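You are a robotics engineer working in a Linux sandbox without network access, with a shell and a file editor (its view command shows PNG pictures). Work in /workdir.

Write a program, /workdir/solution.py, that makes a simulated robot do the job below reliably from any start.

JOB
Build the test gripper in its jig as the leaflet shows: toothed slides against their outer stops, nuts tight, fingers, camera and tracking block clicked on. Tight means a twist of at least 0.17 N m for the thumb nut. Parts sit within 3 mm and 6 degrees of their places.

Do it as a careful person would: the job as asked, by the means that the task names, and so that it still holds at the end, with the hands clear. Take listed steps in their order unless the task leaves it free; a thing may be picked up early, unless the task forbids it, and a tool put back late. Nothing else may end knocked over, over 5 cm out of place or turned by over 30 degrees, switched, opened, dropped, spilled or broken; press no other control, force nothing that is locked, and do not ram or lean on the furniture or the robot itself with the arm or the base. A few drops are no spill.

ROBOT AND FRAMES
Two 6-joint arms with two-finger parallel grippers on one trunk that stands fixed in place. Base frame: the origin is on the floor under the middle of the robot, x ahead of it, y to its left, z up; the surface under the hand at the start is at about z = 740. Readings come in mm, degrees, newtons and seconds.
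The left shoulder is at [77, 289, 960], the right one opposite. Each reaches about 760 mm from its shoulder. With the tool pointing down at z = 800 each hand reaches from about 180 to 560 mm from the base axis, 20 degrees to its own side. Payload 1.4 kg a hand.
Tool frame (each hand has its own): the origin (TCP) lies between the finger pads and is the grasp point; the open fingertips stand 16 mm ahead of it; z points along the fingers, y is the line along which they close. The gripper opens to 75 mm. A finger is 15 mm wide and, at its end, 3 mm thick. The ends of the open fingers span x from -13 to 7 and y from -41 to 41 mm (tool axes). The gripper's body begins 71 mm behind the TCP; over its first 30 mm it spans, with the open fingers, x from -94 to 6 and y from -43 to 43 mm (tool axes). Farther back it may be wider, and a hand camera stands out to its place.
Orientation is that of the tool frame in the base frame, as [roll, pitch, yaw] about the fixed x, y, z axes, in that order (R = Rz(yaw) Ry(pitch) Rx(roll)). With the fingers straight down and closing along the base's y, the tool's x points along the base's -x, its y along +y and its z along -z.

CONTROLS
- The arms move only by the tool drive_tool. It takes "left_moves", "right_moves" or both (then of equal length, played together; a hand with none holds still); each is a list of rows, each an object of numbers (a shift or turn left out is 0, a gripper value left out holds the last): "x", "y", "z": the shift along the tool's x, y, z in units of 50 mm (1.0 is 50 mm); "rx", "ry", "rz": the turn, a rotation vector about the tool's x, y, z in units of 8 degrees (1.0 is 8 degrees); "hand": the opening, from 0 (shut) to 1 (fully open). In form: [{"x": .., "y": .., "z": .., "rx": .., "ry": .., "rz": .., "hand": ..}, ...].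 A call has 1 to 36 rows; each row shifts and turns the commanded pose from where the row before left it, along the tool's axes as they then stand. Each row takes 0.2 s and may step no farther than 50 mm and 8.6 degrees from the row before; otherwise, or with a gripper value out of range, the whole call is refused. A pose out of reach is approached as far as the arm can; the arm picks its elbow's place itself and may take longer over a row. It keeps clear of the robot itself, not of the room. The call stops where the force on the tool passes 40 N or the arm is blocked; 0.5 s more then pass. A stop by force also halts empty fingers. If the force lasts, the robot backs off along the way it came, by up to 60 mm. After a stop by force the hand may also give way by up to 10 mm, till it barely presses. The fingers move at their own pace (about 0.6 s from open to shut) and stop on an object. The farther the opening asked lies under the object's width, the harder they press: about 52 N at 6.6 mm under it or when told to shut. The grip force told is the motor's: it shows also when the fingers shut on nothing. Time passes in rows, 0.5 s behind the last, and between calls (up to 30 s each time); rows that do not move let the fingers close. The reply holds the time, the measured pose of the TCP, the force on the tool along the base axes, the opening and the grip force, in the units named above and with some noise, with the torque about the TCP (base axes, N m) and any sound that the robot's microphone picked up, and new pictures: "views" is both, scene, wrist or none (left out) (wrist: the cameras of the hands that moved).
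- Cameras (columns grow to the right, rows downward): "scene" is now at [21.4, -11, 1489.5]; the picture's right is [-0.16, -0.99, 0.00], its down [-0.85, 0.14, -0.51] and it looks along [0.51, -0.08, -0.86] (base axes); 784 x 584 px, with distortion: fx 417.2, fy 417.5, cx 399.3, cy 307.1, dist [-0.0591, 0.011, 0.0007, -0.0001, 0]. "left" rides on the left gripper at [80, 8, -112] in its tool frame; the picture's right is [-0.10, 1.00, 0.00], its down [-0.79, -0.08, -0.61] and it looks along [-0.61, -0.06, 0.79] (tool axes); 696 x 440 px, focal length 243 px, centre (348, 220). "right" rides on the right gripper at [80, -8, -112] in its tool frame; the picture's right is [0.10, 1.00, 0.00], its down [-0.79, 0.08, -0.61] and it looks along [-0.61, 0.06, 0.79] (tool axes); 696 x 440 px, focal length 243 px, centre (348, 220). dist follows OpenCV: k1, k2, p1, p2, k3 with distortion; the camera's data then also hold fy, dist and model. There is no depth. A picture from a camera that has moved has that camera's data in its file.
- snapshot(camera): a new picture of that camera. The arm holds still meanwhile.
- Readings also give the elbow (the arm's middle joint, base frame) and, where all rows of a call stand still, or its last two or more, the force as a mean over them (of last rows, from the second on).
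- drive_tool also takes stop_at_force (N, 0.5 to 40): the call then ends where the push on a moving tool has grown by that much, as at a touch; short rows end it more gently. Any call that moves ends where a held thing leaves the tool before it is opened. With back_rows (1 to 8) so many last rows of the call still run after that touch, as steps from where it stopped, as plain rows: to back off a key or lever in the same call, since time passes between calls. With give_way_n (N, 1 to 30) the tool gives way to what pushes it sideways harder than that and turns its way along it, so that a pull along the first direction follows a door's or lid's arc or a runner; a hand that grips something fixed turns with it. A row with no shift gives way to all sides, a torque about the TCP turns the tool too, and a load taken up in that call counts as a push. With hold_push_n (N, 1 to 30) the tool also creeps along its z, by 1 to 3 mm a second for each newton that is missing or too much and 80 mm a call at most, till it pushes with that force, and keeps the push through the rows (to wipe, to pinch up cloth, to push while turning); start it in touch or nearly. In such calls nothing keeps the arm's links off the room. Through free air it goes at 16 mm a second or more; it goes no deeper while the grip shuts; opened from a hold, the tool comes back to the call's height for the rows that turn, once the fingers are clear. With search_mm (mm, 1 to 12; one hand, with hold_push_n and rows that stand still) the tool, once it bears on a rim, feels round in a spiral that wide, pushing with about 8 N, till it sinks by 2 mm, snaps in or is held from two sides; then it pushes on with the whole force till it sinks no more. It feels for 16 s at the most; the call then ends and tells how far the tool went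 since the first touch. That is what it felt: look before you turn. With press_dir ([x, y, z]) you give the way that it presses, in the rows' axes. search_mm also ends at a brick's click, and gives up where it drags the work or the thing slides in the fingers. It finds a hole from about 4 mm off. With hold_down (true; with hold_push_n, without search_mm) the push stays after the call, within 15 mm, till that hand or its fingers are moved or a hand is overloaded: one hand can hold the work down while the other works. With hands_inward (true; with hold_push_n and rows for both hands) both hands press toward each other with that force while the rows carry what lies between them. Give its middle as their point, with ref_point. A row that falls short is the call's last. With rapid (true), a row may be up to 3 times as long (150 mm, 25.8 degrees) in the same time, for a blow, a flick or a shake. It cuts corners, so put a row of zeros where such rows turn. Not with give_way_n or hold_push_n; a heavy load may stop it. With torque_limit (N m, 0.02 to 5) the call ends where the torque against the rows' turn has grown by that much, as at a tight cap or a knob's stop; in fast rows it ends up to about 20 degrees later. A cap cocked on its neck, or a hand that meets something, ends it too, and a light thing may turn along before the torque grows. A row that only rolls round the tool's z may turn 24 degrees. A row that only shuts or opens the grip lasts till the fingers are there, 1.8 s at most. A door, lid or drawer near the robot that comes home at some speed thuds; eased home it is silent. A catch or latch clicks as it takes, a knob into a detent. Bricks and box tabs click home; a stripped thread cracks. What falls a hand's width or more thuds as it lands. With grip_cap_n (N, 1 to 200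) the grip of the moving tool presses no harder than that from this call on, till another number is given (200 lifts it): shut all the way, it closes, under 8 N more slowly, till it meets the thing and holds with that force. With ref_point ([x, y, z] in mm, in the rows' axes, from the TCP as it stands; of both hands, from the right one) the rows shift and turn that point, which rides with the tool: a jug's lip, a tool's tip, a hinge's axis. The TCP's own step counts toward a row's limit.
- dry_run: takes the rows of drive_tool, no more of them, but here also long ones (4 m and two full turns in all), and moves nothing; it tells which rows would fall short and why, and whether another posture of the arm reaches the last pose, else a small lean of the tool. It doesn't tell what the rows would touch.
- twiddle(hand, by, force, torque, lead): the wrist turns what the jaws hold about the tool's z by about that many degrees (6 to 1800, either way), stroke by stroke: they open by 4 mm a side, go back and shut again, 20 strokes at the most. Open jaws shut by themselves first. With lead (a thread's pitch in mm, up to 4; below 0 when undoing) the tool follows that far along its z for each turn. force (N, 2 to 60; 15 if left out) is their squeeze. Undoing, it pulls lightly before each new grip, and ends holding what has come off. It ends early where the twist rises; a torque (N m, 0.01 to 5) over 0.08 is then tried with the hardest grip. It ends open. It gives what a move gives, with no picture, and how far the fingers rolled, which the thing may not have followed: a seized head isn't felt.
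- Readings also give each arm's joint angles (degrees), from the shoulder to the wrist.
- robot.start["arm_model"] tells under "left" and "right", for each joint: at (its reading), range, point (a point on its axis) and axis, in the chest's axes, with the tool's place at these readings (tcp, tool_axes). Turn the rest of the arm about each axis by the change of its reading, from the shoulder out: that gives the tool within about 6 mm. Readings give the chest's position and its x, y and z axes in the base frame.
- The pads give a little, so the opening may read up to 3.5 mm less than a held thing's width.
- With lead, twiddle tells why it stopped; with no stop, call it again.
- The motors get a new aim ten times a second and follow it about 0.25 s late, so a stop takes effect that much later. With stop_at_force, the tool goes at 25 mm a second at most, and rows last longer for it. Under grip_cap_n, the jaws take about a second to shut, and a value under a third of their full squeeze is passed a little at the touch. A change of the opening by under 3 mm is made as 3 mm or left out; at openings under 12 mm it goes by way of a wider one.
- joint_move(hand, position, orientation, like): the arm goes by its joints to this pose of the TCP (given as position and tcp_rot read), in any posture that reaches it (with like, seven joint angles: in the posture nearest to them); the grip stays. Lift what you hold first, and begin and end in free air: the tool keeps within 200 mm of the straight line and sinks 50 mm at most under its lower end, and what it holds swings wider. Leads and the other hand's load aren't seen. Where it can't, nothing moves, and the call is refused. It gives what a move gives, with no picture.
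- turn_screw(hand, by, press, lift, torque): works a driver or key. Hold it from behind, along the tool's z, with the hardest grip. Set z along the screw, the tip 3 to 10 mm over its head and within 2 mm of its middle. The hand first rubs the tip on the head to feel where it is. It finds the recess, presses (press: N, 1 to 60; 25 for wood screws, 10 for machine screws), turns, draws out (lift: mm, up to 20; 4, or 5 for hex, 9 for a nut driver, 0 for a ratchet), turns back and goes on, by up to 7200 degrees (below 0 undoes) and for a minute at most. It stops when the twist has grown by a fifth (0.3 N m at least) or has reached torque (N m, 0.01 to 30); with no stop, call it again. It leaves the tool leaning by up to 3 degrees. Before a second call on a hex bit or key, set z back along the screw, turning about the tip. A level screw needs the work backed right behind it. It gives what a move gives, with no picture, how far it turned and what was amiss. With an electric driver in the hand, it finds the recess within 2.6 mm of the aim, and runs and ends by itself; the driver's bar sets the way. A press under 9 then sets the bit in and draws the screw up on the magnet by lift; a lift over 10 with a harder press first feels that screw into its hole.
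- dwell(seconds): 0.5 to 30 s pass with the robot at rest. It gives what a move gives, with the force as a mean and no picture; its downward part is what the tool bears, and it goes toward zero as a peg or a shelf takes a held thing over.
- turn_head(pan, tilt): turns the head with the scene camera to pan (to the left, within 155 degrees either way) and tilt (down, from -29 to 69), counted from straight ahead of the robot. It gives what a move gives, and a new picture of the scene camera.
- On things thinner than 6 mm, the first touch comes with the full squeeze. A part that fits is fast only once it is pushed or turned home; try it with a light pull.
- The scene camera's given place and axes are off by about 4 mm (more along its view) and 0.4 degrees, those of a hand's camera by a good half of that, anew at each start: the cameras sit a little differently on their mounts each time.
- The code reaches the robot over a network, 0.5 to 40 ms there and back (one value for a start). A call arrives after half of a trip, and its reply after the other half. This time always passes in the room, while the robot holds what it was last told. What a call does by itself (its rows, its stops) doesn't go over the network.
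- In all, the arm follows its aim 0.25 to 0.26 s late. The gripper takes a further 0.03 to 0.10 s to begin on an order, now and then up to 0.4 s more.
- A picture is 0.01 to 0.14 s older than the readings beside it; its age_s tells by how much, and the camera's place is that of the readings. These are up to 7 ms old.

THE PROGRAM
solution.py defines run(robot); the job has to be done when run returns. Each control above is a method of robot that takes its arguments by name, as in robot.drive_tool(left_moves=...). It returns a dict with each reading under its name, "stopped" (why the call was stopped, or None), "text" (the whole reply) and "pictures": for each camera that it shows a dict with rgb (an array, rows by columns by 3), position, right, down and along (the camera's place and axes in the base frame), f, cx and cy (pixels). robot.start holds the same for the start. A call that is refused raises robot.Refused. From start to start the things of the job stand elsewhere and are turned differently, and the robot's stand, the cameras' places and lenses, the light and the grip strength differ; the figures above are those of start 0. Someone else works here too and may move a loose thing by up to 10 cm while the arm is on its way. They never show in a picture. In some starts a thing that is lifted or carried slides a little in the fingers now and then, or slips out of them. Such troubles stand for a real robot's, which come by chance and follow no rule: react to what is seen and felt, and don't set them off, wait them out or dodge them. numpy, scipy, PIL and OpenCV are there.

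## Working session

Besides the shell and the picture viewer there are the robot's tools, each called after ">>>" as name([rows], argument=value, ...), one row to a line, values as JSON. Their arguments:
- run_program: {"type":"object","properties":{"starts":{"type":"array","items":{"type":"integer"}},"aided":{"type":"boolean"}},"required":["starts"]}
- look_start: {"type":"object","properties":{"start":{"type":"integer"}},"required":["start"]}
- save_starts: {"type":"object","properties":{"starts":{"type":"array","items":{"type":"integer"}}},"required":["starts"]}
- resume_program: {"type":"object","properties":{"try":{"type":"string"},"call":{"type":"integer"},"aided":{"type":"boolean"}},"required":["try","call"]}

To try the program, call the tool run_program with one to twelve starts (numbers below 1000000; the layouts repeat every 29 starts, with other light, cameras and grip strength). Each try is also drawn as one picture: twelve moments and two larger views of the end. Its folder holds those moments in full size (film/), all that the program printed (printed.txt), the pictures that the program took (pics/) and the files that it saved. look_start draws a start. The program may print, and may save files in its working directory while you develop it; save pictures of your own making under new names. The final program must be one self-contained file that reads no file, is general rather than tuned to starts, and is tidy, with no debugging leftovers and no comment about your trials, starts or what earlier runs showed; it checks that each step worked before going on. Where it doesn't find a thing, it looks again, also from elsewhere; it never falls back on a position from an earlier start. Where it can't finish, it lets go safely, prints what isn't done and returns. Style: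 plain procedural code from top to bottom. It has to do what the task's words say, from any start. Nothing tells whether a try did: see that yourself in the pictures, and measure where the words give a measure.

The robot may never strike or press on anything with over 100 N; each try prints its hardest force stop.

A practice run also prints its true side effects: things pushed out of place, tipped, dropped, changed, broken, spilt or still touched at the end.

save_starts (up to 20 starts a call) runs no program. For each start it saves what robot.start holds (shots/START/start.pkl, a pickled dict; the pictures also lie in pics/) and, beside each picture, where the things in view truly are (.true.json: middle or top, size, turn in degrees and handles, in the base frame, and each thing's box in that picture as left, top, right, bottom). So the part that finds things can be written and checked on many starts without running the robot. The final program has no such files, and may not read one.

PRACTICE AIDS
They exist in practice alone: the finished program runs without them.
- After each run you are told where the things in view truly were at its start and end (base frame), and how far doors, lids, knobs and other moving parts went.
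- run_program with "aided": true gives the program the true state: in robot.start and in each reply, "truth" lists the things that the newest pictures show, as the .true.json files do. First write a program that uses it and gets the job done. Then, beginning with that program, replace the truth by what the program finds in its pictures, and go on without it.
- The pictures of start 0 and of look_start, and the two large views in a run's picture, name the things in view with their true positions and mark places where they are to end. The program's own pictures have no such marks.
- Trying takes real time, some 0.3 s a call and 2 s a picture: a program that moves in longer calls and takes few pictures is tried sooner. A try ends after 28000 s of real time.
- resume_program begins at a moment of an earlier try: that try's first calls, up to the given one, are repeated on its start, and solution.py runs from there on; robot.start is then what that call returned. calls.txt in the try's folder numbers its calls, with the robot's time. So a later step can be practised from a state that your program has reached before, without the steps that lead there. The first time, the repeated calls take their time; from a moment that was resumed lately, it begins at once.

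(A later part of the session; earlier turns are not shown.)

```bash
cd /workdir; cat src/k_work.py
```

```text
# ---------------------------------------------------------------------------
# Taking hold of a part, setting it down and letting go
# The joints trail their aim by friction. After a run-up they do so alike each time, so it can be allowed for.
# ---------------------------------------------------------------------------


def run_up(hand, near, goal, opening):
    """A joint offset from which every joint comes to near the way it goes on to the goal."""
    q, around = readings_for(hand, near), surroundings(hand)
    back = readings_for(hand, between(near, goal, -1 / gap(near, goal)[0])) - q
    for distance in (15, 25, 35):
        offset = np.where(back > 0, 1, -1) * np.maximum(distance * np.abs(back), 2 * SLACK + 0.3)
        offset = np.clip(q + offset, JOINT_LOW + 1, JOINT_HIGH - 1) - q
        if room_at(hand, q + offset, around, opening, 10.0) > 5:
            break
    return offset


def note_lag(hand, share=0.6):
    arm = ARMS[hand]
    arm["lag"] = share * (arm["q"] - aimed_at(hand)) + (1 - share) * arm.get("lag", 0)


def line_up(hand, near, goal, opening=None):
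    """Goes to near on the way to a goal, with a run-up, and notes the lag."""
    q = readings_for(hand, near)
    ARMS[hand]["run-up"] = run_up(hand, near, goal, opening)
    travel(hand, q + ARMS[hand]["run-up"], opening)
    move(hand, [q], NEAR)
    note_lag(hand, 1)


def close_in(hand, near, goal):
    """Goes back to repeat the run-up, and on through near to the goal."""
    arm, q = ARMS[hand], readings_for(hand, near)
    path = np.vstack([q, q + arm["run-up"], q, straight(hand, near, goal)])
    move(hand, path - arm["lag"], NEAR)


def go_straight(hand, goal, pace=NEAR):
    move(hand, straight(hand, place_of(hand), goal), pace)


def tool_for(thing, T):
    """The pose to ask of a hand so that the part it holds comes to a pose."""
    return T @ inverse(from_twist(ARMS[thing["parent"]]["errors"][JITTER]) @ thing["pose"])


def reach_for(thing, plan):
    """Sets the open jaws round a part."""
    hand, before = plan["hand"], place_of(thing)
    park(OTHER[hand])
    line_up(hand, standoff(before @ plan["tool"]), before @ plan["tool"], plan["opening"])
    look(hand)
    if not thing["seen"] or gap(before, place_of(thing))[0] > 6:
        raise Trouble(f"the {thing['kind']} is not where it was")
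    for allowed in (1.2, 1.6, 2.2, 3.0):
        goal = place_of(thing) @ plan["tool"]
        close_in(hand, standoff(goal), goal)
        note_lag(hand)
        look(hand)
        say('  at grasp: miss',to_twist(inverse(place_of(thing) @ plan["tool"]) @ place_of(hand)),'lag',ARMS[hand]['lag'])
        miss = length((inverse(place_of(thing) @ plan["tool"]) @ place_of(hand))[:3, 3] * [1, 0.7, 1])
        if thing["seen"] is False or miss > 8:
            break
        if miss < allowed:
            return
    raise Trouble(f"the jaws did not get round the {thing['kind']}")


def grip(thing, plan):
    """Shuts the jaws on a part, which they centre and turn square to themselves."""
    hand, before = plan["hand"], place_of(plan["hand"])
    WORLD["handled"].add(thing["kind"])
    set_jaws(hand, 0)
    say('  width',ARMS[hand]["opening"],plan["width"],DEV['last'][hand+'_grasp_force'],to_twist(inverse(before)@place_of(hand)))
    if not -5 < ARMS[hand]["opening"] - plan["width"] < 2.5:
        set_jaws(hand, plan["opening"])
        raise Trouble(f"the jaws did not close on the {thing['kind']} as planned")
    hand_over(thing, hand)
    frame = thing["pose"] @ plan["grip"]
    pinched = turn_onto(frame[:3, 1], Y_AXIS) @ frame
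    pinched[:3, 3] = frame[:3, 3] * [1, 0, 1]
    if gap(frame, pinched)[1] > 5:
        thing["pose"] = pinched @ inverse(plan["grip"])
        loosen(thing, place_of(hand), [2, 0, 2, 0, 5, 0])
    loosen(thing, place_of(hand), [0.3, 3, 0.3, 4, 1, 4])
    hold_to(thing, plan["grip"], pinched, [50, 0.3, 50, 1.1, 50, 1.1])
    if KINDS[thing["kind"]].get("rolls"):
        loosen(thing, place_of(thing), [0, 0, 0, 0, 0, 6])
    ARMS[hand]["width"] = ARMS[hand]["opening"]


def check_hold(thing):
    """Looks at the part in the hand; returns whether it has slid."""
    hand, before = thing["parent"], thing["pose"]
    look(hand)
    if ARMS[hand]["opening"] < 1.5:
        forget(thing)
    if held_by(hand) is not thing or ARMS[hand]["opening"] < ARMS[hand]["width"] - 3:
        raise Trouble(f"the {thing['kind']} slipped out of the hand")
    distance, angle = gap(before, thing["pose"])
    return distance > 1.5 or angle > 1.5


def pick(thing, plan, shunned):
    """Takes a part and lifts it; a grasp that fails is noted among the shunned."""
    hand = plan["hand"]
    shunned.append(plan["tool"])
    reach_for(thing, plan)
    grip(thing, plan)
    shunned.pop()
    go_straight(hand, shift(z=plan["lift"]) @ place_of(hand))
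    check_hold(thing)
    say('  in hand',thing['seen'],to_twist(plan["tool"] @ thing["pose"]),np.sqrt(np.diag(WORLD['cov'])[thing['slot']]))


def let_go(hand, opening, falls=0.0):
    """Opens the jaws, draws them back and looks at what they held, which may fall by so much."""
    thing = held_by(hand)
    if thing:
        hand_over(thing, None)
        thing.pop("play", None)
        thing["pose"] = shift(z=-falls) @ thing["pose"]
        loosen(thing, np.eye(4), [0.7, 0.7, 0.7 + falls / 3, 1.5, 1.5, 1.5])
    set_jaws(hand, opening)
    go_straight(hand, standoff(place_of(hand)))
    look(hand)


def set_down(thing, T, opening):
    """Stands a held part on the table."""
    hand = thing["parent"]
    for _ in range(3):
        line_up(hand, tool_for(thing, shift(z=15) @ T), tool_for(thing, T))
        if not check_hold(thing):
            break
    close_in(hand, tool_for(thing, shift(z=15) @ T), tool_for(thing, shift(z=-2.5) @ T))
    let_go(hand, opening)


# ---------------------------------------------------------------------------
# Fitting a part into its seat
# ---------------------------------------------------------------------------

HOVER, DIP = 9.0, 6.0  # how far above the work the run-up ends, and how far into it a first try goes
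SNAP_PUSHES = (14, 18, 22, 27, 32)
PECKS = [(0, 0), (0, 0), (-1.5, 0), (1.5, 0), (0, 1.2), (0, -1.2), (-3, 0), (3, 0), (-1.5, 1.2), (1.5, -1.2),
         (-1.5, -1.2), (1.5, 1.2)]  # along and across the camera's line of sight, along which it judges worst


def seat_of(step, turn=np.eye(4)):
    return place_of(WORLD["built"][step["on"]]) @ step["seat"] @ turn


def miss_of(thing, step):
    """How a part stands as against the nearest of its seats: a shift and a turn in the seat's axes."""
    return min((to_twist(inverse(seat) @ place_of(thing)) for seat in seat_of(step, alike(step["kind"]))),
               key=lambda twist: length(twist[3:]))


def loaded(hand, q, point, force, torque=(0, 0, 0)):
    """The aim with which an arm that is held at q bears on a point with a force and a torque, in base axes."""
    rates = joint_rates(hand, true_frames(hand, q), point)
    torques = np.degrees(rates[:3].T @ force) / 1000 + rates[3:].T @ torque
    return q + torques * (1 / STIFFNESS + np.maximum(ARMS[hand]["errors"][SAG], 0))


def note_touch():
    """The housing has some play in the jig, and the slides have some along their guides."""
    loosen(WORLD["housing"], np.eye(4), [0.15, 0.15, 0.02, 0.03, 0.03, 0.1])
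    for slide in things_of("slide"):
        if slide["parent"] is WORLD["housing"]:
            loosen(slide, place_of(slide), [0.4, 0, 0, 0, 0, 0])


def press(thing, q, force, wiggle=0.0):
    """Bears down on a held part from an aim, wiggling it round and about its axis. The load is taken off again
    within the call, or the arm would count as blocked."""
    hand, point = thing["parent"], place_of(thing)[:3, 3]
    sways = wiggle * rz(np.arange(0, 720, 90) if wiggle else np.zeros(2))[:, :3, 0]
    twists = 0.03 * wiggle * np.sin(np.arange(len(sways)))
    path = [loaded(hand, q, point, sway - force * UP, twist * UP) for sway, twist in zip(sways, twists)]
    steady = loaded(hand, q, point, -force * UP)
    drive(hand, [steady] + path + [steady, q], CARRY)
    note_touch()


def has_snapped(step):
    return step["snaps"] and WORLD["snapped"]


def enter(thing, step, turn, peck):
    """One try at starting a held part into its seat; returns whether it went in."""
    hand, entry = thing["parent"], step["entry"]
    started = (entry + max(entry - DIP, step["free"])) / 2

    def at(height):
        return tool_for(thing, shift(*peck, height) @ seat_of(step, turn))

    for allowed in (0.8, 1.0, 1.3, 2.0, 3.0):
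        close_in(hand, at(entry + HOVER), at(entry + 4))
        note_lag(hand)
        check_hold(thing)
        say('  hover',peck,miss_of(thing,step),ARMS[hand]['lag'])
        if length((place_of(thing) - shift(*peck) @ seat_of(step))[:2, 3]) < allowed:
            break
    path = straight(hand, place_of(hand), at(entry - DIP)) - ARMS[hand]["lag"]
    move(hand, path, NEAR)
    note_touch()
    check_hold(thing)
    say('  dip',miss_of(thing,step))
    if miss_of(thing, step)[2] > started:
        press(thing, path[-1], 5 if thing["shape"]["reach"] < 45 else 3, 1.5)
        check_hold(thing)
        say('  nudged',miss_of(thing,step))
    return miss_of(thing, step)[2] < started or has_snapped(step)


def push_home(thing, step, turn, height):
    """Leads a started part down to a height over its seat and pushes it if need be; returns whether it is home."""
    hand = thing["parent"]
    path = straight(hand, place_of(hand), tool_for(thing, shift(z=height - 1) @ seat_of(step, turn))) - ARMS[hand]["lag"]
    move(hand, path, NEAR)
    for force in (0, 6) + (SNAP_PUSHES if step["snaps"] else (8, 10)):
        if force:
            press(thing, path[-1], force, 1.5 * (force <= 10))
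        check_hold(thing)
        say('  pushed',force,miss_of(thing,step),ARMS[hand]['force'])
        over = miss_of(thing, step)[2] - height
        if WORLD["snapped"] if step["snaps"] else over < (2.5 if force else 1.5):
            return True
        if force > 6 and over > step["free"] + 4:
            break
    return False


def lowest_hold(thing, step, turn, opening):
    """How far over its seat a part has to be let go for the jaws to stay clear of the work."""
    around = thing_shapes()
    for height in np.arange(0, step["drop"], 1.0):
        tool = shift(z=height) @ seat_of(step, turn) @ inverse(thing["pose"])
        if all(clearance(jaw_shapes(tool, width), around, 1.0) > 0.7 for width in (ARMS[thing["parent"]]["opening"], opening)):
            return height
    return step["drop"]


def build_on(thing, step):
    """Notes a part as part of the work."""
    mate = WORLD["built"][step["on"]]
    hand_over(thing, mate)
    thing.pop("play", None)
    seat = min(step["seat"] @ alike(step["kind"]), key=lambda seat: gap(seat, thing["pose"])[1])
    loosen(thing, np.eye(4), [0.2, 0.2, 0.2 + abs(miss_of(thing, step)[2]), 0.3, 0.3, 0.3])
    hold_to(thing, np.eye(4), seat, [0.3, 0.3, 0.3, 0.4, 0.4, 0.7])
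    WORLD["built"][step["label"]] = thing
    note_touch()


def put_in(thing, step, plan):
    """Fits a held part into its seat and lets go of it."""
    hand, turn, jams = thing["parent"], alike(step["kind"])[plan["seat"]], 0
    for _ in range(3):
        near = tool_for(thing, shift(z=step["entry"] + HOVER + 3) @ seat_of(step, turn))
        line_up(hand, near, shift(z=-10) @ near)
        if not check_hold(thing):
            break
    sight = rz(heading((place_of(thing) - place_of(hand) @ CAMERA_MOUNT[hand])[:, 3]))[:2, :2]
    for peck in PECKS:
        if enter(thing, step, turn, sight @ peck):
            if step["kind"] == "nut":
                return let_go(hand, plan["release"])
            height = lowest_hold(thing, step, turn, plan["release"])
            thing["play"] = [0, 0, 3, 0, 0, 0]
            if push_home(thing, step, turn, height):
                if step["snaps"]:
                    build_on(thing, step)
                return let_go(hand, plan["release"], max(0.0, miss_of(thing, step)[2]))
            go_straight(hand, tool_for(thing, shift(z=step["entry"] + HOVER) @ seat_of(step, turn)))
            del thing["play"]
            jams += 1
            if jams == 3:
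                break
    raise Trouble(f"the {step['label']} does not go in")


def snap_on(thing, step, plan):
    """Once a part has been heard to snap on it belongs to the work, whatever comes after, and is never pulled at."""
    WORLD["snapped"] = False
    try:
        put_in(thing, step, plan)
    finally:
        if WORLD["snapped"] and step["label"] not in WORLD["built"]:
            forget(thing)
            THINGS.append(thing)
            build_on(thing, step)
```

```bash
cd /workdir; cat src/m_job.py; cat src/zz_dev.py; cat x/full.py
```

```text
# ---------------------------------------------------------------------------
# The job: each step is tried until it is seen to be done
# ---------------------------------------------------------------------------

ATTEMPTS = 7


def back_off(hand):
    """Draws a hand out of wherever it is; returns the part that it still holds."""
    if ARMS[hand]["opening"] < 1.5:
        forget(held_by(hand))
    thing = held_by(hand)
    if not thing and ARMS[hand]["squeeze"] > 10:
        set_jaws(hand, ARMS[hand]["opening"] + 12)
    tool = place_of(hand)
    if room_at(hand, ARMS[hand]["q"], surroundings(hand), None, 20.0) < 15:
        path = straight(hand, tool, shift(z=45) @ tool if thing else standoff(tool))
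        drive(hand, np.clip(path, JOINT_LOW, JOINT_HIGH), NEAR)
    return thing


def put_aside(thing):
    """Stands a held part on a free spot of the table, firmly if the hand can, or else as it hangs."""
    hand, around = thing["parent"], surroundings(thing["parent"])
    opening, hanging = min(WIDE_OPEN, ARMS[hand]["opening"] + 14), pose((DOWN @ thing["pose"])[:3, :3])
    for rests in (resting_poses(thing["kind"]), [shift(z=4 - apply(hanging, thing["shape"]["hull"])[:, 2].min()) @ hanging]):
        places = np.array([shift(*spot, TABLE) @ rz(yaw) @ rest for spot in free_spots(thing, 3)
                           for rest in rests for yaw in range(0, 360, 15)])
        tools = tool_for(thing, places)
        for i in np.argsort(angle_between(tools[:, :3, 2], -UP)):
            q = readings_for(hand, np.array([shift(z=3) @ tools[i], standoff(tools[i])]))
            if (joint_room(q).min() > 5 and trunk_room(hand, q).min() > 10
                    and room_at(hand, q[0], around, opening, 2.0) > 1):
                return set_down(thing, places[i], opening)
    raise Trouble(f"no place was found to set the {thing['kind']} down")


def clear_hands():
    """Brings both hands empty to their parking places."""
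    for hand in HANDS:
        thing = back_off(hand)
        if thing:
            put_aside(thing)
    for hand in HANDS:
        park(hand)


def keep_trying(action, *arguments):
    """Does something, with cleared hands anew after each trouble."""
    for attempt in range(ATTEMPTS):
        try:
            if attempt:
                clear_hands()
            return action(attempt, *arguments)
        except Trouble as trouble:
            print(f"Trouble: {trouble}.")
    raise Trouble("too many tries have failed")


def survey(attempt):
    """Finds the workplace, from another angle with each attempt."""
    call("turn_head", pan=(0, 7, -7)[attempt % 3], tilt=57 - 2 * (attempt // 3))
    find_workplace()
    for hand in HANDS:
        calibrate(hand)
    take_stock()
    if not things_of("card"):
        find_card()
    report()


def is_at_seat(thing, step):
    return length((middle_of(thing) - apply(seat_of(step), thing["shape"]["centre"]))[:2]) < 20


def loose_parts(step):
    """The parts that may serve for a step; one that already stands at the seat comes before all others."""
    parts = [thing for thing in things_of(step["kind"]) if is_loose(thing)]
    return [thing for thing in parts if is_at_seat(thing, step)] or parts


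def search_seat(step, attempt):
    """Looks at a seat and notes the part that stands in or over it, if there is one."""
    kind, seat = step["kind"], seat_of(step)
    for thing in loose_parts(step):
        if is_at_seat(thing, step):
            forget(thing)
    place = apply(seat, KINDS[kind]["shape"]["centre"])
    hand = hand_for(place)
    view = go_and_look(hand, place, sight_cost(bearing(hand, place) + (0, 45, -45)[attempt % 3], 42))
    fits = [fit_guess(view, kind, shift(z=z) @ seat, [2.5, 2.5, 2.5, 4, 4, 5]) for z in np.arange(0, step["entry"] + 5, 4)]
    best = max(filter(None, fits), key=lambda fit: fit["merit"], default=None)
    say('  search seat',best and (best['met'],colour_fill(view, kind, best["place"]),to_twist(inverse(seat)@best['place'])))
    if best and best["met"] > 0.55 and colour_fill(view, kind, best["place"])[0] > 0.6:
        thing = add_thing(kind, best["place"], [2, 2, 2, 3, 3, 3])
        if not measure(view, thing):
            forget(thing)


def find_parts(step, attempt):
    """Brings the knowledge of the table up to date and returns the parts that may serve for a step."""
    take_stock()
    if step["label"] in WORLD["tried"]:
        search_seat(step, attempt)
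    if not loose_parts(step) and step["kind"] == "card":
        find_card()
    if not loose_parts(step):
        take_stock(3 + attempt)
    if not loose_parts(step):
        raise Trouble(f"the {step['label']} was not found")
    return loose_parts(step)


def fetch(step, shunned):
    """Picks up a part for a step in a way that lets it be fitted; returns it with the plan."""
    for _ in range(5):
        seats, plans = list(shift(z=step["drop"]) @ seat_of(step, alike(step["kind"]))), []
        for thing in loose_parts(step):
            if thing["kind"] == "pinion":
                find_bore(thing)
            lift = max(LIFT, step["entry"] + 15 if is_at_seat(thing, step) else 0)
            with contextlib.suppress(Trouble):
                plans.append((plan_grasp(thing, lift, seats, step["entry"] + 25 - step["drop"], shunned), thing))
        if not plans:
            break
        plan, thing = min(plans, key=lambda pair: pair[0]["cost"] + REGRASP_COST * pair[0]["chain"])
        say(step['label'],brief(plan))
        pick(thing, plan, shunned)
        if plan["seat"] is not None:
            return thing, plan
        set_down(thing, plan["to"], plan["release"])
        say('  set down',thing['seen'],to_twist(inverse(plan['to'])@place_of(thing)))
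    raise Trouble(f"no way was found to take the {step['label']}")


def is_seated(thing, step, height=2.2):
    miss = miss_of(thing, step)
    say('  seated?',thing['seen'],miss)
    return length(miss[:2]) < 2.2 and -5 < miss[2] < height and length(miss[3:]) < 4


def do_step(attempt, step, shunned):
    """Fits a step's part, unless it is seen to be in its seat already, and checks it."""
    if step["label"] in WORLD["built"]:
        return
    thing = find_parts(step, attempt)[0]
    if step["snaps"] or not is_seated(thing, step, step["entry"] - 0.5 if step["kind"] == "nut" else 2.2):
        thing, plan = fetch(step, shunned)
        WORLD["tried"].add(step["label"])
        shunned.append(plan["tool"])
        if step["snaps"]:
            return snap_on(thing, step, plan)
        put_in(thing, step, plan)
        if not thing["seen"]:
            raise Trouble(f"the {step['label']} is not seen in its seat")
    if step["kind"] == "nut":
        screw_down(thing, step)
    if not is_seated(thing, step):
        raise Trouble(f"the {step['label']} does not sit right")
    build_on(thing, step)


def draw_out(attempt, hand):
    """Sees whether the slide on a hand's side stands at its outer stop, and draws it there by its finger if not."""
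    step, slide, finger = step_named(hand + " slide"), WORLD["built"][hand + " slide"], WORLD["built"][hand + " finger"]
    outward = place_of(slide)[:3, 0]
    for force in (4, 6, None):
        park(OTHER[hand])
        loosen(slide, place_of(slide), [1.5, 0, 0, 0, 0, 0])
        go_and_look(hand, middle_of(finger), sight_cost((0, 25, -25)[attempt % 3], 35))
        say('  slide',finger['seen'],miss_of(slide,step))
        if finger["seen"] and miss_of(slide, step)[0] > (-1 if force == 4 else -1.5):
            return
        if not finger["seen"] or not force:
            raise Trouble(f"the {step['label']} is not seen at its outer stop")
        plan = plan_grasp(finger, 0, [place_of(finger)], 0, [])
        say(step['label'],brief(plan))
        reach_for(finger, plan)
        set_jaws(plan["hand"], 0)
        aims = [loaded(plan["hand"], aimed_at(plan["hand"]), place_of(slide)[:3, 3], share * (force * outward - 2 * UP))
                for share in (1, 1, 1, 1, 0.2)]
        move(plan["hand"], aims, NEAR)
        let_go(plan["hand"], plan["opening"])


def run(robot):
    begin(robot)
    try:
        for hand in HANDS:
            move(hand, [raised(hand, ARMS[hand]["q"], 40), parked(hand)], TRAVEL)
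        keep_trying(survey)
        for step in STEPS:
            checkpoint(f"s{STEPS.index(step)}")
            keep_trying(do_step, step, [])
            print(f"The {step['label']} is in place.")
            if step["label"] == "near thumb nut":
                keep_trying(retighten)
        checkpoint("s15")
        for hand in HANDS:
            keep_trying(draw_out, hand)
        print("The gripper is built.")
    except Trouble as trouble:
        missing = [step["label"] for step in STEPS if step["label"] not in WORLD["built"]]
        print(f"Stopped, as {trouble}. Not done: {', '.join(missing + ['the last check of the slides'])}.")
    with contextlib.suppress(Trouble):
        clear_hands()
# ======== development harness (not part of the final program) ========
import builtins, pickle, time, os, sys, traceback
np.set_printoptions(suppress=True,precision=2,linewidth=200,legacy='1.25')
DEV=dict(n=0,out=None,views=0,log=[],t0=time.time(),time=0,keep=False)
def say(*a):
    if DEV['out'] is None: DEV['out']=open('out.txt','w')
    builtins.print(f"[{DEV['n']} t{DEV['time']:.0f} r{time.time()-DEV['t0']:.0f}]",*a,file=DEV['out'],flush=True)
_call=call
def call(control,driven=(),**k):
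    r=_call(control,driven,**k); DEV['n']+=1; DEV['time']=r.get('time',DEV['time'])
    if r.get('truth') is not None: DEV['truth']=r['truth']
    extra=[l for l in r['text'].split('\n') if l and not l.startswith(('time','left_','right_','chest','head pan','stops so far')) and 'joints allow a turn' not in l]
    if control!='snapshot' and (extra or r['stopped']): say('  TEXT',r['stopped'],extra)
    DEV['last']=r
    return r
def state():
    return dict(ARMS=ARMS,THINGS=[{k:v for k,v in t.items()} for t in THINGS] and THINGS,WORLD={k:v for k,v in WORLD.items() if k!='robot'},n=DEV['n'])
class _P(pickle.Pickler):
    def persistent_id(s,o):
        if isinstance(o,dict) and 'probes' in o:
            return next((k for k in KINDS if KINDS[k]['shape'] is o),None)
class _U(pickle.Unpickler):
    def persistent_load(s,k): return KINDS[k]['shape']
def checkpoint(name,**extra):
    _P(open(f'ck_{name}.pkl','wb')).dump(dict(state(),**extra)); say('CHECKPOINT',name,'call',DEV['n'])
def restore(robot,path):
    d=_U(open(path,'rb')).load(); ARMS.clear(); ARMS.update(d['ARMS']); THINGS[:]=d['THINGS']; WORLD.clear(); WORLD.update(d['WORLD'],robot=robot); DEV['n']=d['n']; DEV['last']=robot and robot.start; return d
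_look=look
def look(camera):
    before=list(THINGS); v=_look(camera)
    gone=[t['kind'] for t in before if not any(t is u for u in THINGS)]
    say('  look',camera,' '.join(DEV.pop('ms',[])),('GONE '+str(gone)) if gone else '')
    DEV['views']+=1
    S=blockers(v); names=[next((k for k in KINDS if KINDS[k]['shape'] is b),None) for b,T in S]
    pickle.dump(dict(camera=camera,C=camera_located(v)[0],told=v['told'],f=v['f'],centre=v['centre'],things=[(n,T) for n,(b,T) in zip(names,S) if n],
        hands={h:(place_of(h),ARMS[h]['opening']) for h in HANDS},png=cv2.imencode('.jpg',v['rgb'],[1,96,cv2.IMWRITE_JPEG_SAMPLING_FACTOR,0x111111])[1]),open(f"v{DEV['n']:04d}.pkl",'wb'))
    return v
_recognise=recognise
def recognise(view,patch):
    t0=time.time(); t=_recognise(view,patch)
    say('  recognise',patch['place'].round(),round(patch['area']),patch['colours'],'->',t and (t['kind'],t['pose'][2,:3].round(2)),round(time.time()-t0,1)); return t
def report():
    for h in HANDS: say(h,'\n',ARMS[h]['errors'][:4])
    for t in THINGS: say(t['kind'],middle_of(t).round(1),round(heading(place_of(t)[:3,0]),1),place_of(t)[2,:3])
def rel(thing,step):
    H=WORLD['housing']; T,rates=relative(located(H),located(thing))
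    seat=min(step['seat']@alike(step['kind']),key=lambda S:gap(S,T)[1])
    return f"miss {to_twist(inverse(seat)@T)} sd {np.sqrt(np.diag(rates@WORLD['cov']@rates.T))} F {ARMS[thing['parent']]['force'] if is_held(thing) else ''}"
def brief(p):
    T=p['to']@p['tool']; return f"plan {p['hand']} chain {p['chain']} cost {float(p['cost']):.1f} w {p['width']} {p['opening']} {p['release']} grip {p['grip'][:3,3]} tcp {p['tool'][:3,3]} lean {angle_between(T[:3,2],-UP):.0f} q {readings_for(p['hand'],T).round()}"
def resync():
    for hand in HANDS:
        T=link_frames(hand,ARMS[hand]['q'])[6]; T[:3,3]=T[:3,3].round(1); e=Rotation.from_matrix(T[:3,:3]).as_euler('xyz',degrees=True).round(1); T[:3,:3]=Rotation.from_euler('xyz',e,degrees=True).as_matrix()
        call('joint_move',[hand],hand=hand,position=T[:3,3].tolist(),orientation=e.tolist()); ARMS[hand]['aim']=T
if '__file__' not in globals() or 'solution' in __file__:
    def print(*a): say('PRINT',*a)
_run=run
def run(robot):
    try: _run(robot)
    except Exception: say(traceback.format_exc())
    say('END')
```

```bash
cd /workdir; cat src/e_arm.py src/h_move.py; cat w/feas.py; cat w/ed.py
```

```text
# ---------------------------------------------------------------------------
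# The arms: kinematics and shapes
# ---------------------------------------------------------------------------

HANDS = ("left", "right")
SIDE = {"left": -1, "right": 1}
OTHER = {"left": "right", "right": "left"}
DOWN = ry(180)
WIDE_OPEN = 75.0
JOINT_LOW = np.array([-60.0, -40, 24, -88, 2, -118])
JOINT_HIGH = np.array([120.0, 118, 150, 88, 178, 118])
STIFFNESS = np.radians([80.0, 80, 80, 10, 10, 10])  # N m per degree
SLACK = np.array([0.25, 0.72, 0.7, 0.8, 0.4, 0.45])  # degrees by which friction lets a joint trail its aim
WRIST_TO_TOOL = shift(44, 0, 166.3)
LINK_WEIGHTS = [(1, 14.4, (0, 0, 132)), (2, 9.6, (-54, 0, 121)), (3, 4.6, (0, 0, 55)), (4, 3.9, (0, 0, 35)),
                (5, 6.9, (3, 0, 75))]
CAMERA_MOUNT = {"left": from_twist([80, 8, -112, -28.46, -31.34, 91.77]),
                "right": from_twist([80, -8, -112, -30.58, -27.69, 81.1])}


def jaw_pieces(side, opening, spare=0.0):
    """A gripper finger's end, middle and root, from sections: z, least and most x, inner and outer y."""
    sections = [(16 + spare, -5.6 - spare, 5.9 + spare, 0, 2.4 + spare), (3, -17.8, 6.5, 0.5, 4.8), (-9.8, -28.1, 6.5, 1, 6.6),
                (-36, -50.2, 6.5, 2.1, 17.5), (-49, -94, 6.5, 2.7, 23), (-62, -94, 6.5, 2.7, 24)]
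    rings = [[(x, side * (y + opening / 2), z) for x in (x0, x1) for y in (y0, y1)] for z, x0, x1, y0, y1 in sections]
    return [piece for a, b in ((0, 3), (2, 4), (3, 6)) for piece in convex(sum(rings[a:b], []))]


JAWS = {side: shape(jaw_pieces(side, 0, 0.8)) for side in (-1, 1)}
OPEN_JAWS = shape(jaw_pieces(-1, WIDE_OPEN)[:2] + jaw_pieces(1, WIDE_OPEN)[:2])
OPEN_JAWS["edges"] = OPEN_JAWS["edges"][(np.abs(OPEN_JAWS["edges"][:, 5]) > 0.1) | (OPEN_JAWS["edges"][:, 2] > 15)]
PALM = shape(box(-94, 10, -44, 44, -92, -62) + box(-94, -72, -25, 25, -108, -88) + rod(-44, 0, 60, -200, -88))
CAMERA_CASE = shape(box(-20, 80, -18, 18, -138, -116) + box(70, 102, -22, 22, -140, -102))
UPPER_ARM = shape(box(-40, 40, -50, 50, -40, 300))
FOREARM = shape(box(-95, -25, -38, 38, -25, 280))
WRIST = shape(box(-62, 40, -42, 42, -35, 110))
TRUNK = np.array([165.0, 400.0, 1000.0])  # how far the room that the robot keeps round its body reaches


def shoulder(hand):
    return np.array([60.0, -300 * SIDE[hand], 960])


def link_frames(hand, q):
    """The frames of the six links and of the tool."""
    s, q = SIDE[hand], np.moveaxis(q, -1, 0)
    steps = [shift(*shoulder(hand)) @ rz(s * q[0]), shift(20) @ ry(q[1]), shift(z=264) @ ry(q[2]),
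             shift(-60, 0, 245) @ ry(q[3]), shift(z=74) @ rx(s * (q[4] - 90)), rz(s * q[5]), WRIST_TO_TOOL]
    return list(itertools.accumulate(steps, np.matmul))


def joint_axes(hand, frames):
    s = SIDE[hand]
    return [sign * F[..., :3, i] for F, i, sign in zip(frames, (2, 1, 1, 1, 0, 2), (s, 1, 1, 1, s, s))]


def joint_rates(hand, frames, point=(0, 0, 0)):
    """Per joint a column: the twist that a degree of it gives the hand, taken at a point, in base axes."""
    return np.array([np.r_[np.radians(cross(axis, point - F[:3, 3])), axis]
                     for F, axis in zip(frames, joint_axes(hand, frames))]).T


def gravity_torques(hand, q):
    frames = link_frames(hand, q)
    loads = [(k, weight / 1000, (frames[k] @ np.r_[point, 1])[..., :3]) for k, weight, point in LINK_WEIGHTS]
    return np.stack([sum(weight * dot(cross(UP, point - frames[j][..., :3, 3]), axis)
                         for k, weight, point in loads if k >= j)
                     for j, axis in enumerate(joint_axes(hand, frames))], -1)


def joints_for(hand, T):
    """The joint angles for tool poses; a pose out of reach gets the stretched arm, which lies beyond the limits."""
    s = SIDE[hand]
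    wrist = (T @ inverse(WRIST_TO_TOOL))[..., :3, 3] - shoulder(hand)
    swing = heading(wrist)
    M = rz(-swing) @ T
    pitch = np.arctan2(M[..., 0, 2], M[..., 2, 2]) % (2 * np.pi)
    out = np.hypot(wrist[..., 0], wrist[..., 1]) - 20 - 74 * np.sin(pitch)
    up = wrist[..., 2] - 74 * np.cos(pitch)
    upper, lower = 264.0, np.hypot(60, 245)
    bend = np.arccos(np.clip((out ** 2 + up ** 2 - upper ** 2 - lower ** 2) / (2 * upper * lower), -1, 1))
    lean = np.arctan2(out, up) - np.arctan2(lower * np.sin(bend), upper + lower * np.cos(bend))
    elbow = bend + np.arctan2(60, 245)
    return np.degrees(np.stack([s * np.radians(swing), lean, elbow, pitch - lean - elbow,
                                np.pi / 2 - s * np.arcsin(np.clip(M[..., 1, 2], -1, 1)),
                                s * np.arctan2(M[..., 1, 0], M[..., 1, 1])], -1))


def joint_room(q):
    """Degrees left to the nearest joint limit."""
    return np.minimum(q - JOINT_LOW, JOINT_HIGH - q).min(-1)


def jaw_shapes(tool, opening):
    return [(JAWS[side], tool @ shift(y=side * opening / 2)) for side in (-1, 1)]


def hand_shapes(tool, opening):
    return jaw_shapes(tool, opening) + [(PALM, tool), (CAMERA_CASE, tool)]


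HAND_CORNERS = np.vstack([apply(T, body["hull"]) for body, T in hand_shapes(np.eye(4), WIDE_OPEN)])
HAND_CORNERS = HAND_CORNERS[ConvexHull(HAND_CORNERS).vertices]


def trunk_room(hand, q):
    """Millimetres left between the robot's body and the hand or the wrist."""
    frames = link_frames(hand, q)
    points = np.concatenate([apply(frames[6], HAND_CORNERS), apply(frames[3], WRIST["hull"])], -2)
    return (np.abs(points) - TRUNK).max(-1).min(-1)


# ---------------------------------------------------------------------------
# Moving an arm; paths are lists of joint readings
# ---------------------------------------------------------------------------

TRAVEL, CARRY, NEAR = 40.0, 30.0, 10.0  # millimetres a row
ROW_UNITS = np.array([50, 50, 50, 8, 8, 8])
ARM_TO_ARM = 25.0  # kept between the arms on top of any other margin


def call(control, driven=(), **arguments):
    try:
        reply = getattr(WORLD["robot"], control)(**arguments)
    except WORLD["robot"].Refused as refusal:
        raise Trouble(f"the robot refused a call: {refusal}") from refusal
    WORLD["snapped"] |= any(line.startswith("heard") and "snap" in line for line in reply["text"].splitlines())
    if "left_position" in reply:
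        take_readings(reply, driven)
    return reply


def aimed_at(hand):
    return joints_for(hand, ARMS[hand]["aim"])


def in_steps(hand, start, end, pace):
    """The joint angles on from start to end, in steps of at most pace millimetres and a like turn."""
    tools = link_frames(hand, np.linspace(start, end, 7))[6]
    distance, angle = 6 * np.max([gap(a, b) for a, b in zip(tools, tools[1:])], 0)
    return np.linspace(start, end, 2 + int(max(distance / pace, angle / min(7.5, pace / 4))))[1:]


def rows_through(aim, tools):
    """The rows that lead an aim through tool poses, rounded as the robot rounds them, and the aim after each."""
    rows, aims = [], []
    for T in tools:
        twist = to_twist(inverse(aim) @ T)
        twist = np.r_[twist[:3].round(1), twist[3:].round(2)]
        aim = aim @ from_twist(twist)
        rows.append(dict(zip(("x", "y", "z", "rx", "ry", "rz"), (twist / ROW_UNITS).tolist())))
        aims.append(aim)
    return rows, aims


def reset_aim(hand, reply):
    """After a stop the arm's aim is not known; a move by the joints to where it stands sets it anew."""
    ARMS[hand]["aim"] = read_pose(reply, hand)
    with contextlib.suppress(Trouble):
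        call("joint_move", [hand], hand=hand, position=reply[hand + "_position"], orientation=reply[hand + "_tcp_rot"],
             like=reply[hand + "_joint angles"])


def drive(hand, path, pace, opening=None, **options):
    """Leads the arm's aim along a path and lets the arm settle; the reply tells whether it was stopped."""
    arm, joints = ARMS[hand], [aimed_at(hand)]
    for q in path:
        if joint_room(q) < -1:
            raise Trouble(f"the {hand} arm can't reach as far as it should")
        joints += list(in_steps(hand, joints[-1], q, pace))
    rows, aims = rows_through(arm["aim"], link_frames(hand, np.array(joints[1:] + joints[-1:]))[6])
    if opening is not None:
        rows[0]["hand"] = float(np.clip(opening / WIDE_OPEN, 0, 1))
    for first in range(0, len(rows), 36):
        reply = call("drive_tool", [hand], **{hand + "_moves": rows[first:first + 36]}, **options)
        arm["aim"] = aims[first:first + 36][-1]
        if reply["stopped"] or "out of reach" in reply["text"]:
            if "left the tool" in reply["text"]:
                forget(held_by(hand))
            reset_aim(hand, reply)
            return dict(reply, stopped=reply["stopped"] or "it fell short")
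    return reply


def move(hand, path, pace, opening=None):
    """A drive that is to meet nothing."""
    stopped = drive(hand, path, pace, opening)["stopped"]
    if stopped:
        raise Trouble(f"the {hand} arm was stopped: {stopped}")


def set_jaws(hand, opening):
    row = dict(hand=float(np.clip(opening / WIDE_OPEN, 0, 1)))
    for _ in range(3):
        reply = call("drive_tool", **{hand + "_moves": [row, {}, {}]})
        if not reply["stopped"]:
            return
        reset_aim(hand, reply)
    raise Trouble(f"the {hand} jaws were stopped: {reply['stopped']}")


def straight(hand, start, end):
    """The path on which the tool goes straight from one true pose to another."""
    count = 2 + int(gap(start, end)[0] / 12)
    return readings_for(hand, np.array([between(start, end, f) for f in np.linspace(0, 1, count)[1:]]))


def surroundings(hand, *but):
    return thing_shapes(*but) + WORLD["clutter"], arm_shapes(OTHER[hand])


def room_at(hand, q, around, opening, enough):
    """How far the arm, with what it holds, is from all round it at these readings."""
    shapes = arm_shapes(hand, q, opening)
    return min(clearance(shapes, around[0], enough), clearance(shapes, around[1], enough + ARM_TO_ARM) - ARM_TO_ARM,
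               trunk_room(hand, q) + 20)


def is_free(hand, path, around, opening, margins):
    """Whether a path keeps its margins, which hold at its start and its end and widen away from them."""
    spacing = 6.0
    steps = np.vstack([in_steps(hand, a, b, spacing) for a, b in zip(path, path[1:])])
    i = 0
    while i < len(steps):
        needed = min(25.0, margins[0] + 0.2 * spacing * i, margins[1] + 0.2 * spacing * (len(steps) - 1 - i))
        room = room_at(hand, steps[i], around, opening, 90.0)
        if room < needed:
            return False
        i += 1 + int((room - 0.7 * needed) / (1.5 * spacing))
    return True


def raised(hand, q, height):
    """Readings near q at which the tool is higher by so much."""
    for _ in range(3):
        rates = joint_rates(hand, link_frames(hand, q), link_frames(hand, q)[6][:3, 3])
        q = q + rates.T @ np.linalg.solve(rates @ rates.T + 0.5 * np.eye(6), [0, 0, height / 3, 0, 0, 0])
    return np.clip(q, JOINT_LOW + 2, JOINT_HIGH - 5)


def parked(hand):
    return joints_for(hand, shift(230, -500 * SIDE[hand], 1010) @ rz(-45 * SIDE[hand]) @ DOWN)


def free_path(hand, goal, opening):
    """A path to the goal that keeps clear of everything; None if there is none."""
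    start, around = ARMS[hand]["q"], surroundings(hand)
    margins = [min(room, 0.4 * room) - 2 for room in (room_at(hand, q, around, opening, 30.0) for q in (start, goal))]
    heights = [(0, 0), (40, 40), (80, 80), (30, 130), (130, 30), (140, 140)]
    for middle in ([], [raised(hand, (start + goal) / 2, 160)], [parked(hand)]):
        for first, last in heights:
            path = [raised(hand, start, first)] * (first > 0) + middle + [raised(hand, goal, last)] * (last > 0) + [goal]
            if is_free(hand, [start] + path, around, opening, margins):
                return path
    return None


def travel(hand, goal, opening=None):
    """Takes the arm to these readings round all that is known."""
    if np.abs(goal - ARMS[hand]["q"]).max() > 1.5 or opening is not None:
        path = free_path(hand, goal, max(ARMS[hand]["opening"], opening or 0))
        if path is None:
            raise Trouble(f"the {hand} arm found no free way")
        move(hand, path, CARRY if held_by(hand) else TRAVEL, opening)


def park(hand):
    travel(hand, parked(hand))


"""feas.py RUNDIR... : plans the whole job offline from the stock checkpoint"""
exec(open('/workdir/w/dev.py').read())
def fix():
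    WORLD.setdefault('handled',set())
    for t in THINGS:
        if t['kind'] in ('table','leaflet'):
            t['pose']=shift(*t['pose'][:2,3],TABLE)@rz(heading(t['pose'][:3,0]))
def q3(p,T): return readings_for(p['hand'],T@p['tool'])[2]
if __name__=='__main__':
  for run in sys.argv[1:]:
    restore(None,f'runs/{run}/ck_s0.pkl'); fix(); out=[]; t0=time.time()
    for step in STEPS:
        txt=''
        for _ in range(5):
            seats=list(shift(z=step["drop"]) @ seat_of(step, alike(step["kind"]))); plans=[]
            for t in loose_parts(step):
                p=plan_grasp(t,LIFT,seats,step['entry']+25-step['drop'],[])
                if p: plans.append((p,t))
            if not plans:
                ps=[p for p in (plan_slanted_grasp(t,LIFT,[]) for t in loose_parts(step)) if p]
                if ps:
                    p=ps[0]; t=p['thing']; U=place_of(t)@p['tool']; txt+=f"SLANT{p['hand'][0]}{p['cost']:.0f}[w{p['width']:.0f} skew{angle_between(p['tool'][:3,1],p['grip'][:3,1]):.0f} lean{angle_between(U[:3,2],-UP):.0f}]>"
                    t['pose']=shift(*free_spots(t,1)[0]-middle_of(t)[:2])@lying_flat(t); continue
                txt+='FAIL'+str([middle_of(t)[:2].round().tolist() for t in loose_parts(step)]); t=(loose_parts(step) or [add_thing(step['kind'],np.eye(4),[1]*6)])[0]; break
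            p,t=min(plans,key=lambda pair: pair[0]["cost"])
            txt+=f"{p['hand'][0]}{float(p['cost'])%1000-25:.0f}"
            if p['seat'] is not None:
                if q3(p,p['to'])<60: txt+=f"(q{q3(p,p['to']):.0f})"
                break
            t['pose']=p['to']; txt+='>'
        t['parent']=WORLD['built'][step['on']]; t['pose']=step['seat']; WORLD['built'][step['label']]=t
        if step['kind']=='nut':
            try: h,tools=plan_strokes(t,step); txt+=f'/{h[0]}{len(tools)}'
            except Trouble: txt+='/NOSTROKE'
        out.append(step['kind'][:3]+':'+txt)
    for h in HANDS:
        f=WORLD['built'][h+' finger']
        if not plan_grasp(f,0,[place_of(f)],0,[]): out.append('NODRAW')
    print(run[-7:],place_of(WORLD['housing'])[:2,3].round().astype(int),' '.join(out),f'{time.time()-t0:.0f}s',flush=True)
import sys
def sub(path, old, new, count=1):
    p='/workdir/src/'+path; s=open(p).read()
    assert s.count(old)>=1, (path, old[:70], 'missing')
    assert count==0 or s.count(old)==count, (path, old[:70], s.count(old))
    open(p,'w').write(s.replace(old,new))
def block(path, start, end, new):
    """replace from the line starting with start up to (not including) end"""
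    p='/workdir/src/'+path; s=open(p).read()
    assert s.count(start)==1,(path,start,s.count(start))
    i=s.index(start); j=s.index(end,i+1) if end else len(s)
    open(p,'w').write(s[:i]+new+s[j:])
```

```bash
cd /workdir; cat src/f_world.py
```

```text
# ---------------------------------------------------------------------------
# What is known: one Kalman filter over the arms' reading errors, the head camera and the things
# Its state is made of slots of six values. A thing's pose is given in its parent: the room, a hand or another thing.
# ---------------------------------------------------------------------------

ZERO, SAG, SHOULDER, MOUNT, DRIFT, JITTER = range(6)
ARM_DOUBT = np.array([[1.5, 1.5, 1.5, 3.0, 3.0, 3.0], [0.01, 0.15, 0.25, 1.2, 1.2, 1.2], [2.5, 2.5, 2.0, 0.5, 0.8, 0.3],
                      [2.0, 2.0, 2.0, 0.3, 0.3, 0.3], [0.07, 0.1, 0.1, 0.25, 0.25, 0.25],
                      [0.35, 0.35, 0.35, 0.1, 0.1, 0.1]])
HEAD_SLOT, SLOTS = 12, 52
FIT_DOUBT = np.array([0.1, 0.1, 0.1, 0.15, 0.15, 0.15])

ARMS = {}
THINGS = []
WORLD = {}


class Trouble(Exception):
    """Something did not go as planned."""


def slot(index):
    return slice(6 * index, 6 * index + 6)


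def arm_slot(hand, which):
    return slot(6 * HANDS.index(hand) + which)


def reset_doubt(where, cov):
    WORLD["cov"][where, :] = WORLD["cov"][:, where] = 0
    WORLD["cov"][where, where] = cov


def variance(spread):
    return np.diag(np.square(np.array(spread, float)))


def begin(robot):
    THINGS.clear()
    WORLD.update(robot=robot, cov=np.zeros((6 * SLOTS, 6 * SLOTS)), head=np.zeros(6), clutter=[], examined=[],
                 built={}, tried=set(), handled=set(), snapped=False)
    reset_doubt(slot(HEAD_SLOT), variance([3, 3, 6, 0.4, 0.4, 0.4]))
    for hand in HANDS:
        ARMS[hand] = dict(errors=np.zeros((6, 6)), aim=read_pose(robot.start, hand), q=np.zeros(6))
        for which, doubt in enumerate(ARM_DOUBT):
            reset_doubt(arm_slot(hand, which), variance(doubt))
    take_readings(robot.start, HANDS)


def read_pose(reply, hand):
    return pose(Rotation.from_euler("xyz", reply[hand + "_tcp_rot"], degrees=True).as_matrix(), reply[hand + "_position"])


def take_readings(reply, driven):
    """Notes a reply's readings. With a move, the part of an arm's error that depends on its posture fades."""
    for hand, arm in ARMS.items():
        q = joints_for(hand, read_pose(reply, hand))
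        arm.update(opening=reply[hand + "_grip_width"], squeeze=reply[hand + "_grasp_force"])
        arm['force']=np.array(reply[hand + "_ft_force"])  # DEV
        if hand in driven or np.abs(q - arm["q"]).max() > 1:
            for which, kept in ((DRIFT, np.exp(-length(q - arm["q"]) / 40)), (JITTER, 0.0)):
                where = arm_slot(hand, which)
                arm["errors"][which] *= kept
                WORLD["cov"][where, :] *= kept
                WORLD["cov"][:, where] *= kept
                WORLD["cov"][where, where] += (1 - kept ** 2) * variance(ARM_DOUBT[which])
        arm["q"] = q


def joint_errors(hand, q):
    errors = ARMS[hand]["errors"]
    return errors[ZERO] + errors[SAG] * gravity_torques(hand, q) + errors[DRIFT]


def shoulder_error(hand):
    return about(shoulder(hand), from_twist(ARMS[hand]["errors"][SHOULDER]))


def true_frames(hand, q):
    """Where links and tool truly are at these joint readings."""
    return shoulder_error(hand) @ np.array(link_frames(hand, q + joint_errors(hand, q)))


def readings_for(hand, T):
    """The joint readings at which the tool truly has these poses."""
    q = joints_for(hand, inverse(shoulder_error(hand)) @ T)
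    reading = q - joint_errors(hand, q - joint_errors(hand, q))
    return np.where(q[..., 2:3] < JOINT_LOW[2] - 5, q, reading)


def located(of):
    """The pose of a hand, a thing or the room (None), and its twist per unit of each of the filter's values."""
    rates = np.zeros((6, 6 * SLOTS))
    if of is None:
        return np.eye(4), rates
    if isinstance(of, dict):
        parent, rates = located(of["parent"])
        T = parent @ of["pose"]
        rates[:, of["slot"]] = adjoint(T)
        return T, rates
    arm = ARMS[of]
    frames = true_frames(of, arm["q"])
    joints = joint_rates(of, frames)
    for which, part in ((ZERO, joints), (DRIFT, joints), (SAG, joints * gravity_torques(of, arm["q"])),
                        (SHOULDER, adjoint(shift(*shoulder(of)))), (JITTER, adjoint(frames[6]))):
        rates[:, arm_slot(of, which)] = part
    return frames[6] @ from_twist(arm["errors"][JITTER]), rates


def place_of(of):
    if isinstance(of, dict):
        return of["pose"] if of["parent"] is None else place_of(of["parent"]) @ of["pose"]
    return true_frames(of, ARMS[of]["q"])[6] @ from_twist(ARMS[of]["errors"][JITTER])


def middle_of(thing):
    return apply(place_of(thing), thing["shape"]["centre"])


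def camera_located(view):
    if view["camera"] == "scene":
        T, rates = view["told"] @ from_twist(WORLD["head"]), located(None)[1]
        rates[:, slot(HEAD_SLOT)] = adjoint(T)
        return T, rates
    hand = view["camera"]
    tool, rates = located(hand)
    T = tool @ CAMERA_MOUNT[hand] @ from_twist(ARMS[hand]["errors"][MOUNT])
    rates[:, arm_slot(hand, MOUNT)] = adjoint(T)
    return T, rates


def relative(first, second):
    """The second located thing as seen from the first, with the rates of its twist in its own frame."""
    return inverse(first[0]) @ second[0], adjoint(inverse(second[0])) @ (second[1] - first[1])


def learn(rates, H, g):
    """Takes in a measurement of rates @ state, given by its information matrix and gradient."""
    cross_cov = WORLD["cov"] @ rates.T
    gain = cross_cov @ np.linalg.inv(np.eye(len(H)) + H @ rates @ cross_cov)
    change = gain @ g
    cov = WORLD["cov"] - gain @ H @ cross_cov.T
    WORLD.update(cov=(cov + cov.T) / 2, head=WORLD["head"] + change[slot(HEAD_SLOT)])
    for i, hand in enumerate(HANDS):
        ARMS[hand]["errors"] += change[36 * i:36 * i + 36].reshape(6, 6)
    for thing in THINGS:
        thing["pose"] = thing["pose"] @ from_twist(change[thing["slot"]])


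def belief():
    """A copy of all that the filter holds."""
    return (WORLD["cov"].copy(), WORLD["head"], [ARMS[hand]["errors"].copy() for hand in HANDS],
            [thing["pose"] for thing in THINGS])


def believe(cov, head, errors, poses):
    WORLD.update(cov=cov.copy(), head=head)
    for hand, values in zip(HANDS, errors):
        ARMS[hand]["errors"] = values.copy()
    for thing, T in zip(THINGS, poses):
        thing["pose"] = T


def hold_to(thing, frame, wanted, spread):
    """Takes in that a frame on a thing has the wanted pose in its parent, within a spread along each of its axes."""
    rates = located(None)[1]
    rates[:, thing["slot"]] = adjoint(inverse(frame))
    H = np.linalg.inv(variance(spread))
    learn(rates, H, H @ to_twist(inverse(thing["pose"] @ frame) @ wanted))


def doubt_about(thing, axes, spread):
    """The covariance, in a thing's frame, of a spread about its middle along axes given in the base frame."""
    A = adjoint(pose(place_of(thing)[:3, :3].T @ axes[:3, :3], thing["shape"]["centre"]))
    return A @ variance(spread) @ A.T


def loosen(thing, axes, spread):
    WORLD["cov"][thing["slot"], thing["slot"]] += doubt_about(thing, axes, spread)


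def add_thing(kind, T, spread, parent=None, body=None):
    taken = [thing["slot"] for thing in THINGS]
    free = [slot(i) for i in range(HEAD_SLOT + 1, SLOTS) if slot(i) not in taken]
    if not free:
        raise Trouble("there are more things on the table than can be kept track of")
    thing = dict(kind=kind, shape=body or KINDS[kind]["shape"], pose=T, parent=parent, slot=free[0], seen=None)
    THINGS.append(thing)
    reset_doubt(thing["slot"], doubt_about(thing, np.eye(4), spread))
    return thing


def forget(thing):
    THINGS[:] = [other for other in THINGS if other is not thing]


def hand_over(thing, parent):
    """Makes a thing ride with another parent from where it is."""
    T, rates = relative(located(parent), located(thing))
    change = np.eye(6 * SLOTS)
    change[thing["slot"]] = rates
    WORLD["cov"] = change @ WORLD["cov"] @ change.T
    thing.update(pose=T, parent=parent)


def things_of(kind):
    return [thing for thing in THINGS if thing["kind"] == kind]


def is_held(thing):
    return isinstance(thing["parent"], str)


def held_by(hand):
    return next((thing for thing in THINGS if is_held(thing) and thing["parent"] == hand), None)


def arm_shapes(hand, q=None, opening=None):
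    """An arm with what it holds, as a list of (shape, pose)."""
    frames = true_frames(hand, ARMS[hand]["q"] if q is None else q)
    tool = place_of(hand) if q is None else frames[6]
    held = [(thing["shape"], tool @ thing["pose"]) for thing in [held_by(hand)] if thing]
    return (held + hand_shapes(tool, ARMS[hand]["opening"] if opening is None else opening)
            + [(WRIST, frames[3]), (FOREARM, frames[2]), (UPPER_ARM, frames[1])])


def thing_shapes(*but):
    """The things that are not in a hand, as a list of (shape, pose)."""
    return [(thing["shape"], place_of(thing)) for thing in THINGS
            if not is_held(thing) and not any(thing is other for other in but)]


def seen_from(camera, shapes):
    back = inverse(camera)
    return [(body, back @ T) for body, T in shapes]


def blockers(view, body=None):
    """All that can hide a shape from a view's camera, in that camera's frame."""
    shapes = thing_shapes()
    for hand in HANDS:
        shapes += [pair for pair in arm_shapes(hand) if hand != view["camera"] or pair[0] is not CAMERA_CASE]
    camera = camera_located(view)[0]
    return seen_from(camera, [(other, T) for other, T in shapes
                              if body is None or other is not body[0] or not np.allclose(T, body[1], atol=1e-6)])


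def fit_located(view, body, where, extra=0.0):
    """Fits a located shape to a picture; extra is a covariance that widens the search."""
    T, rates = relative(camera_located(view), where)
    far = max(1.0, length(apply(T, body["centre"])) / 130)
    A = adjoint(shift(*body["centre"]))
    floor = A @ variance(FIT_DOUBT * np.repeat([far ** 1.5, far], 3)) @ A.T
    fit = fit_edges(view, body, T, rates @ WORLD["cov"] @ rates.T + floor + extra, blockers(view, (body, where[0])))
    if fit:
        fit.update(rates=rates, floor=floor, pose=T @ from_twist(fit["twist"]))
    return fit


def tempered(fit):
    """A fit's information matrix and gradient, with what can't be trusted in any one picture allowed for."""
    temper = np.linalg.inv(np.eye(6) + fit["H"] @ fit["floor"])
    return temper @ fit["H"], temper @ fit["g"]


def likelihood(fit, extra=0.0):
    """The logarithm of how likely a fit is, given what was known before it and an extra covariance."""
    H, g = tempered(fit)
    cov = fit["rates"] @ WORLD["cov"] @ fit["rates"].T + extra
    M = np.eye(6) + H @ cov
    return (g @ cov @ np.linalg.solve(M, g) - np.linalg.slogdet(M)[1]) / 2


def take_in(fit):
    learn(fit["rates"], *tempered(fit))
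```

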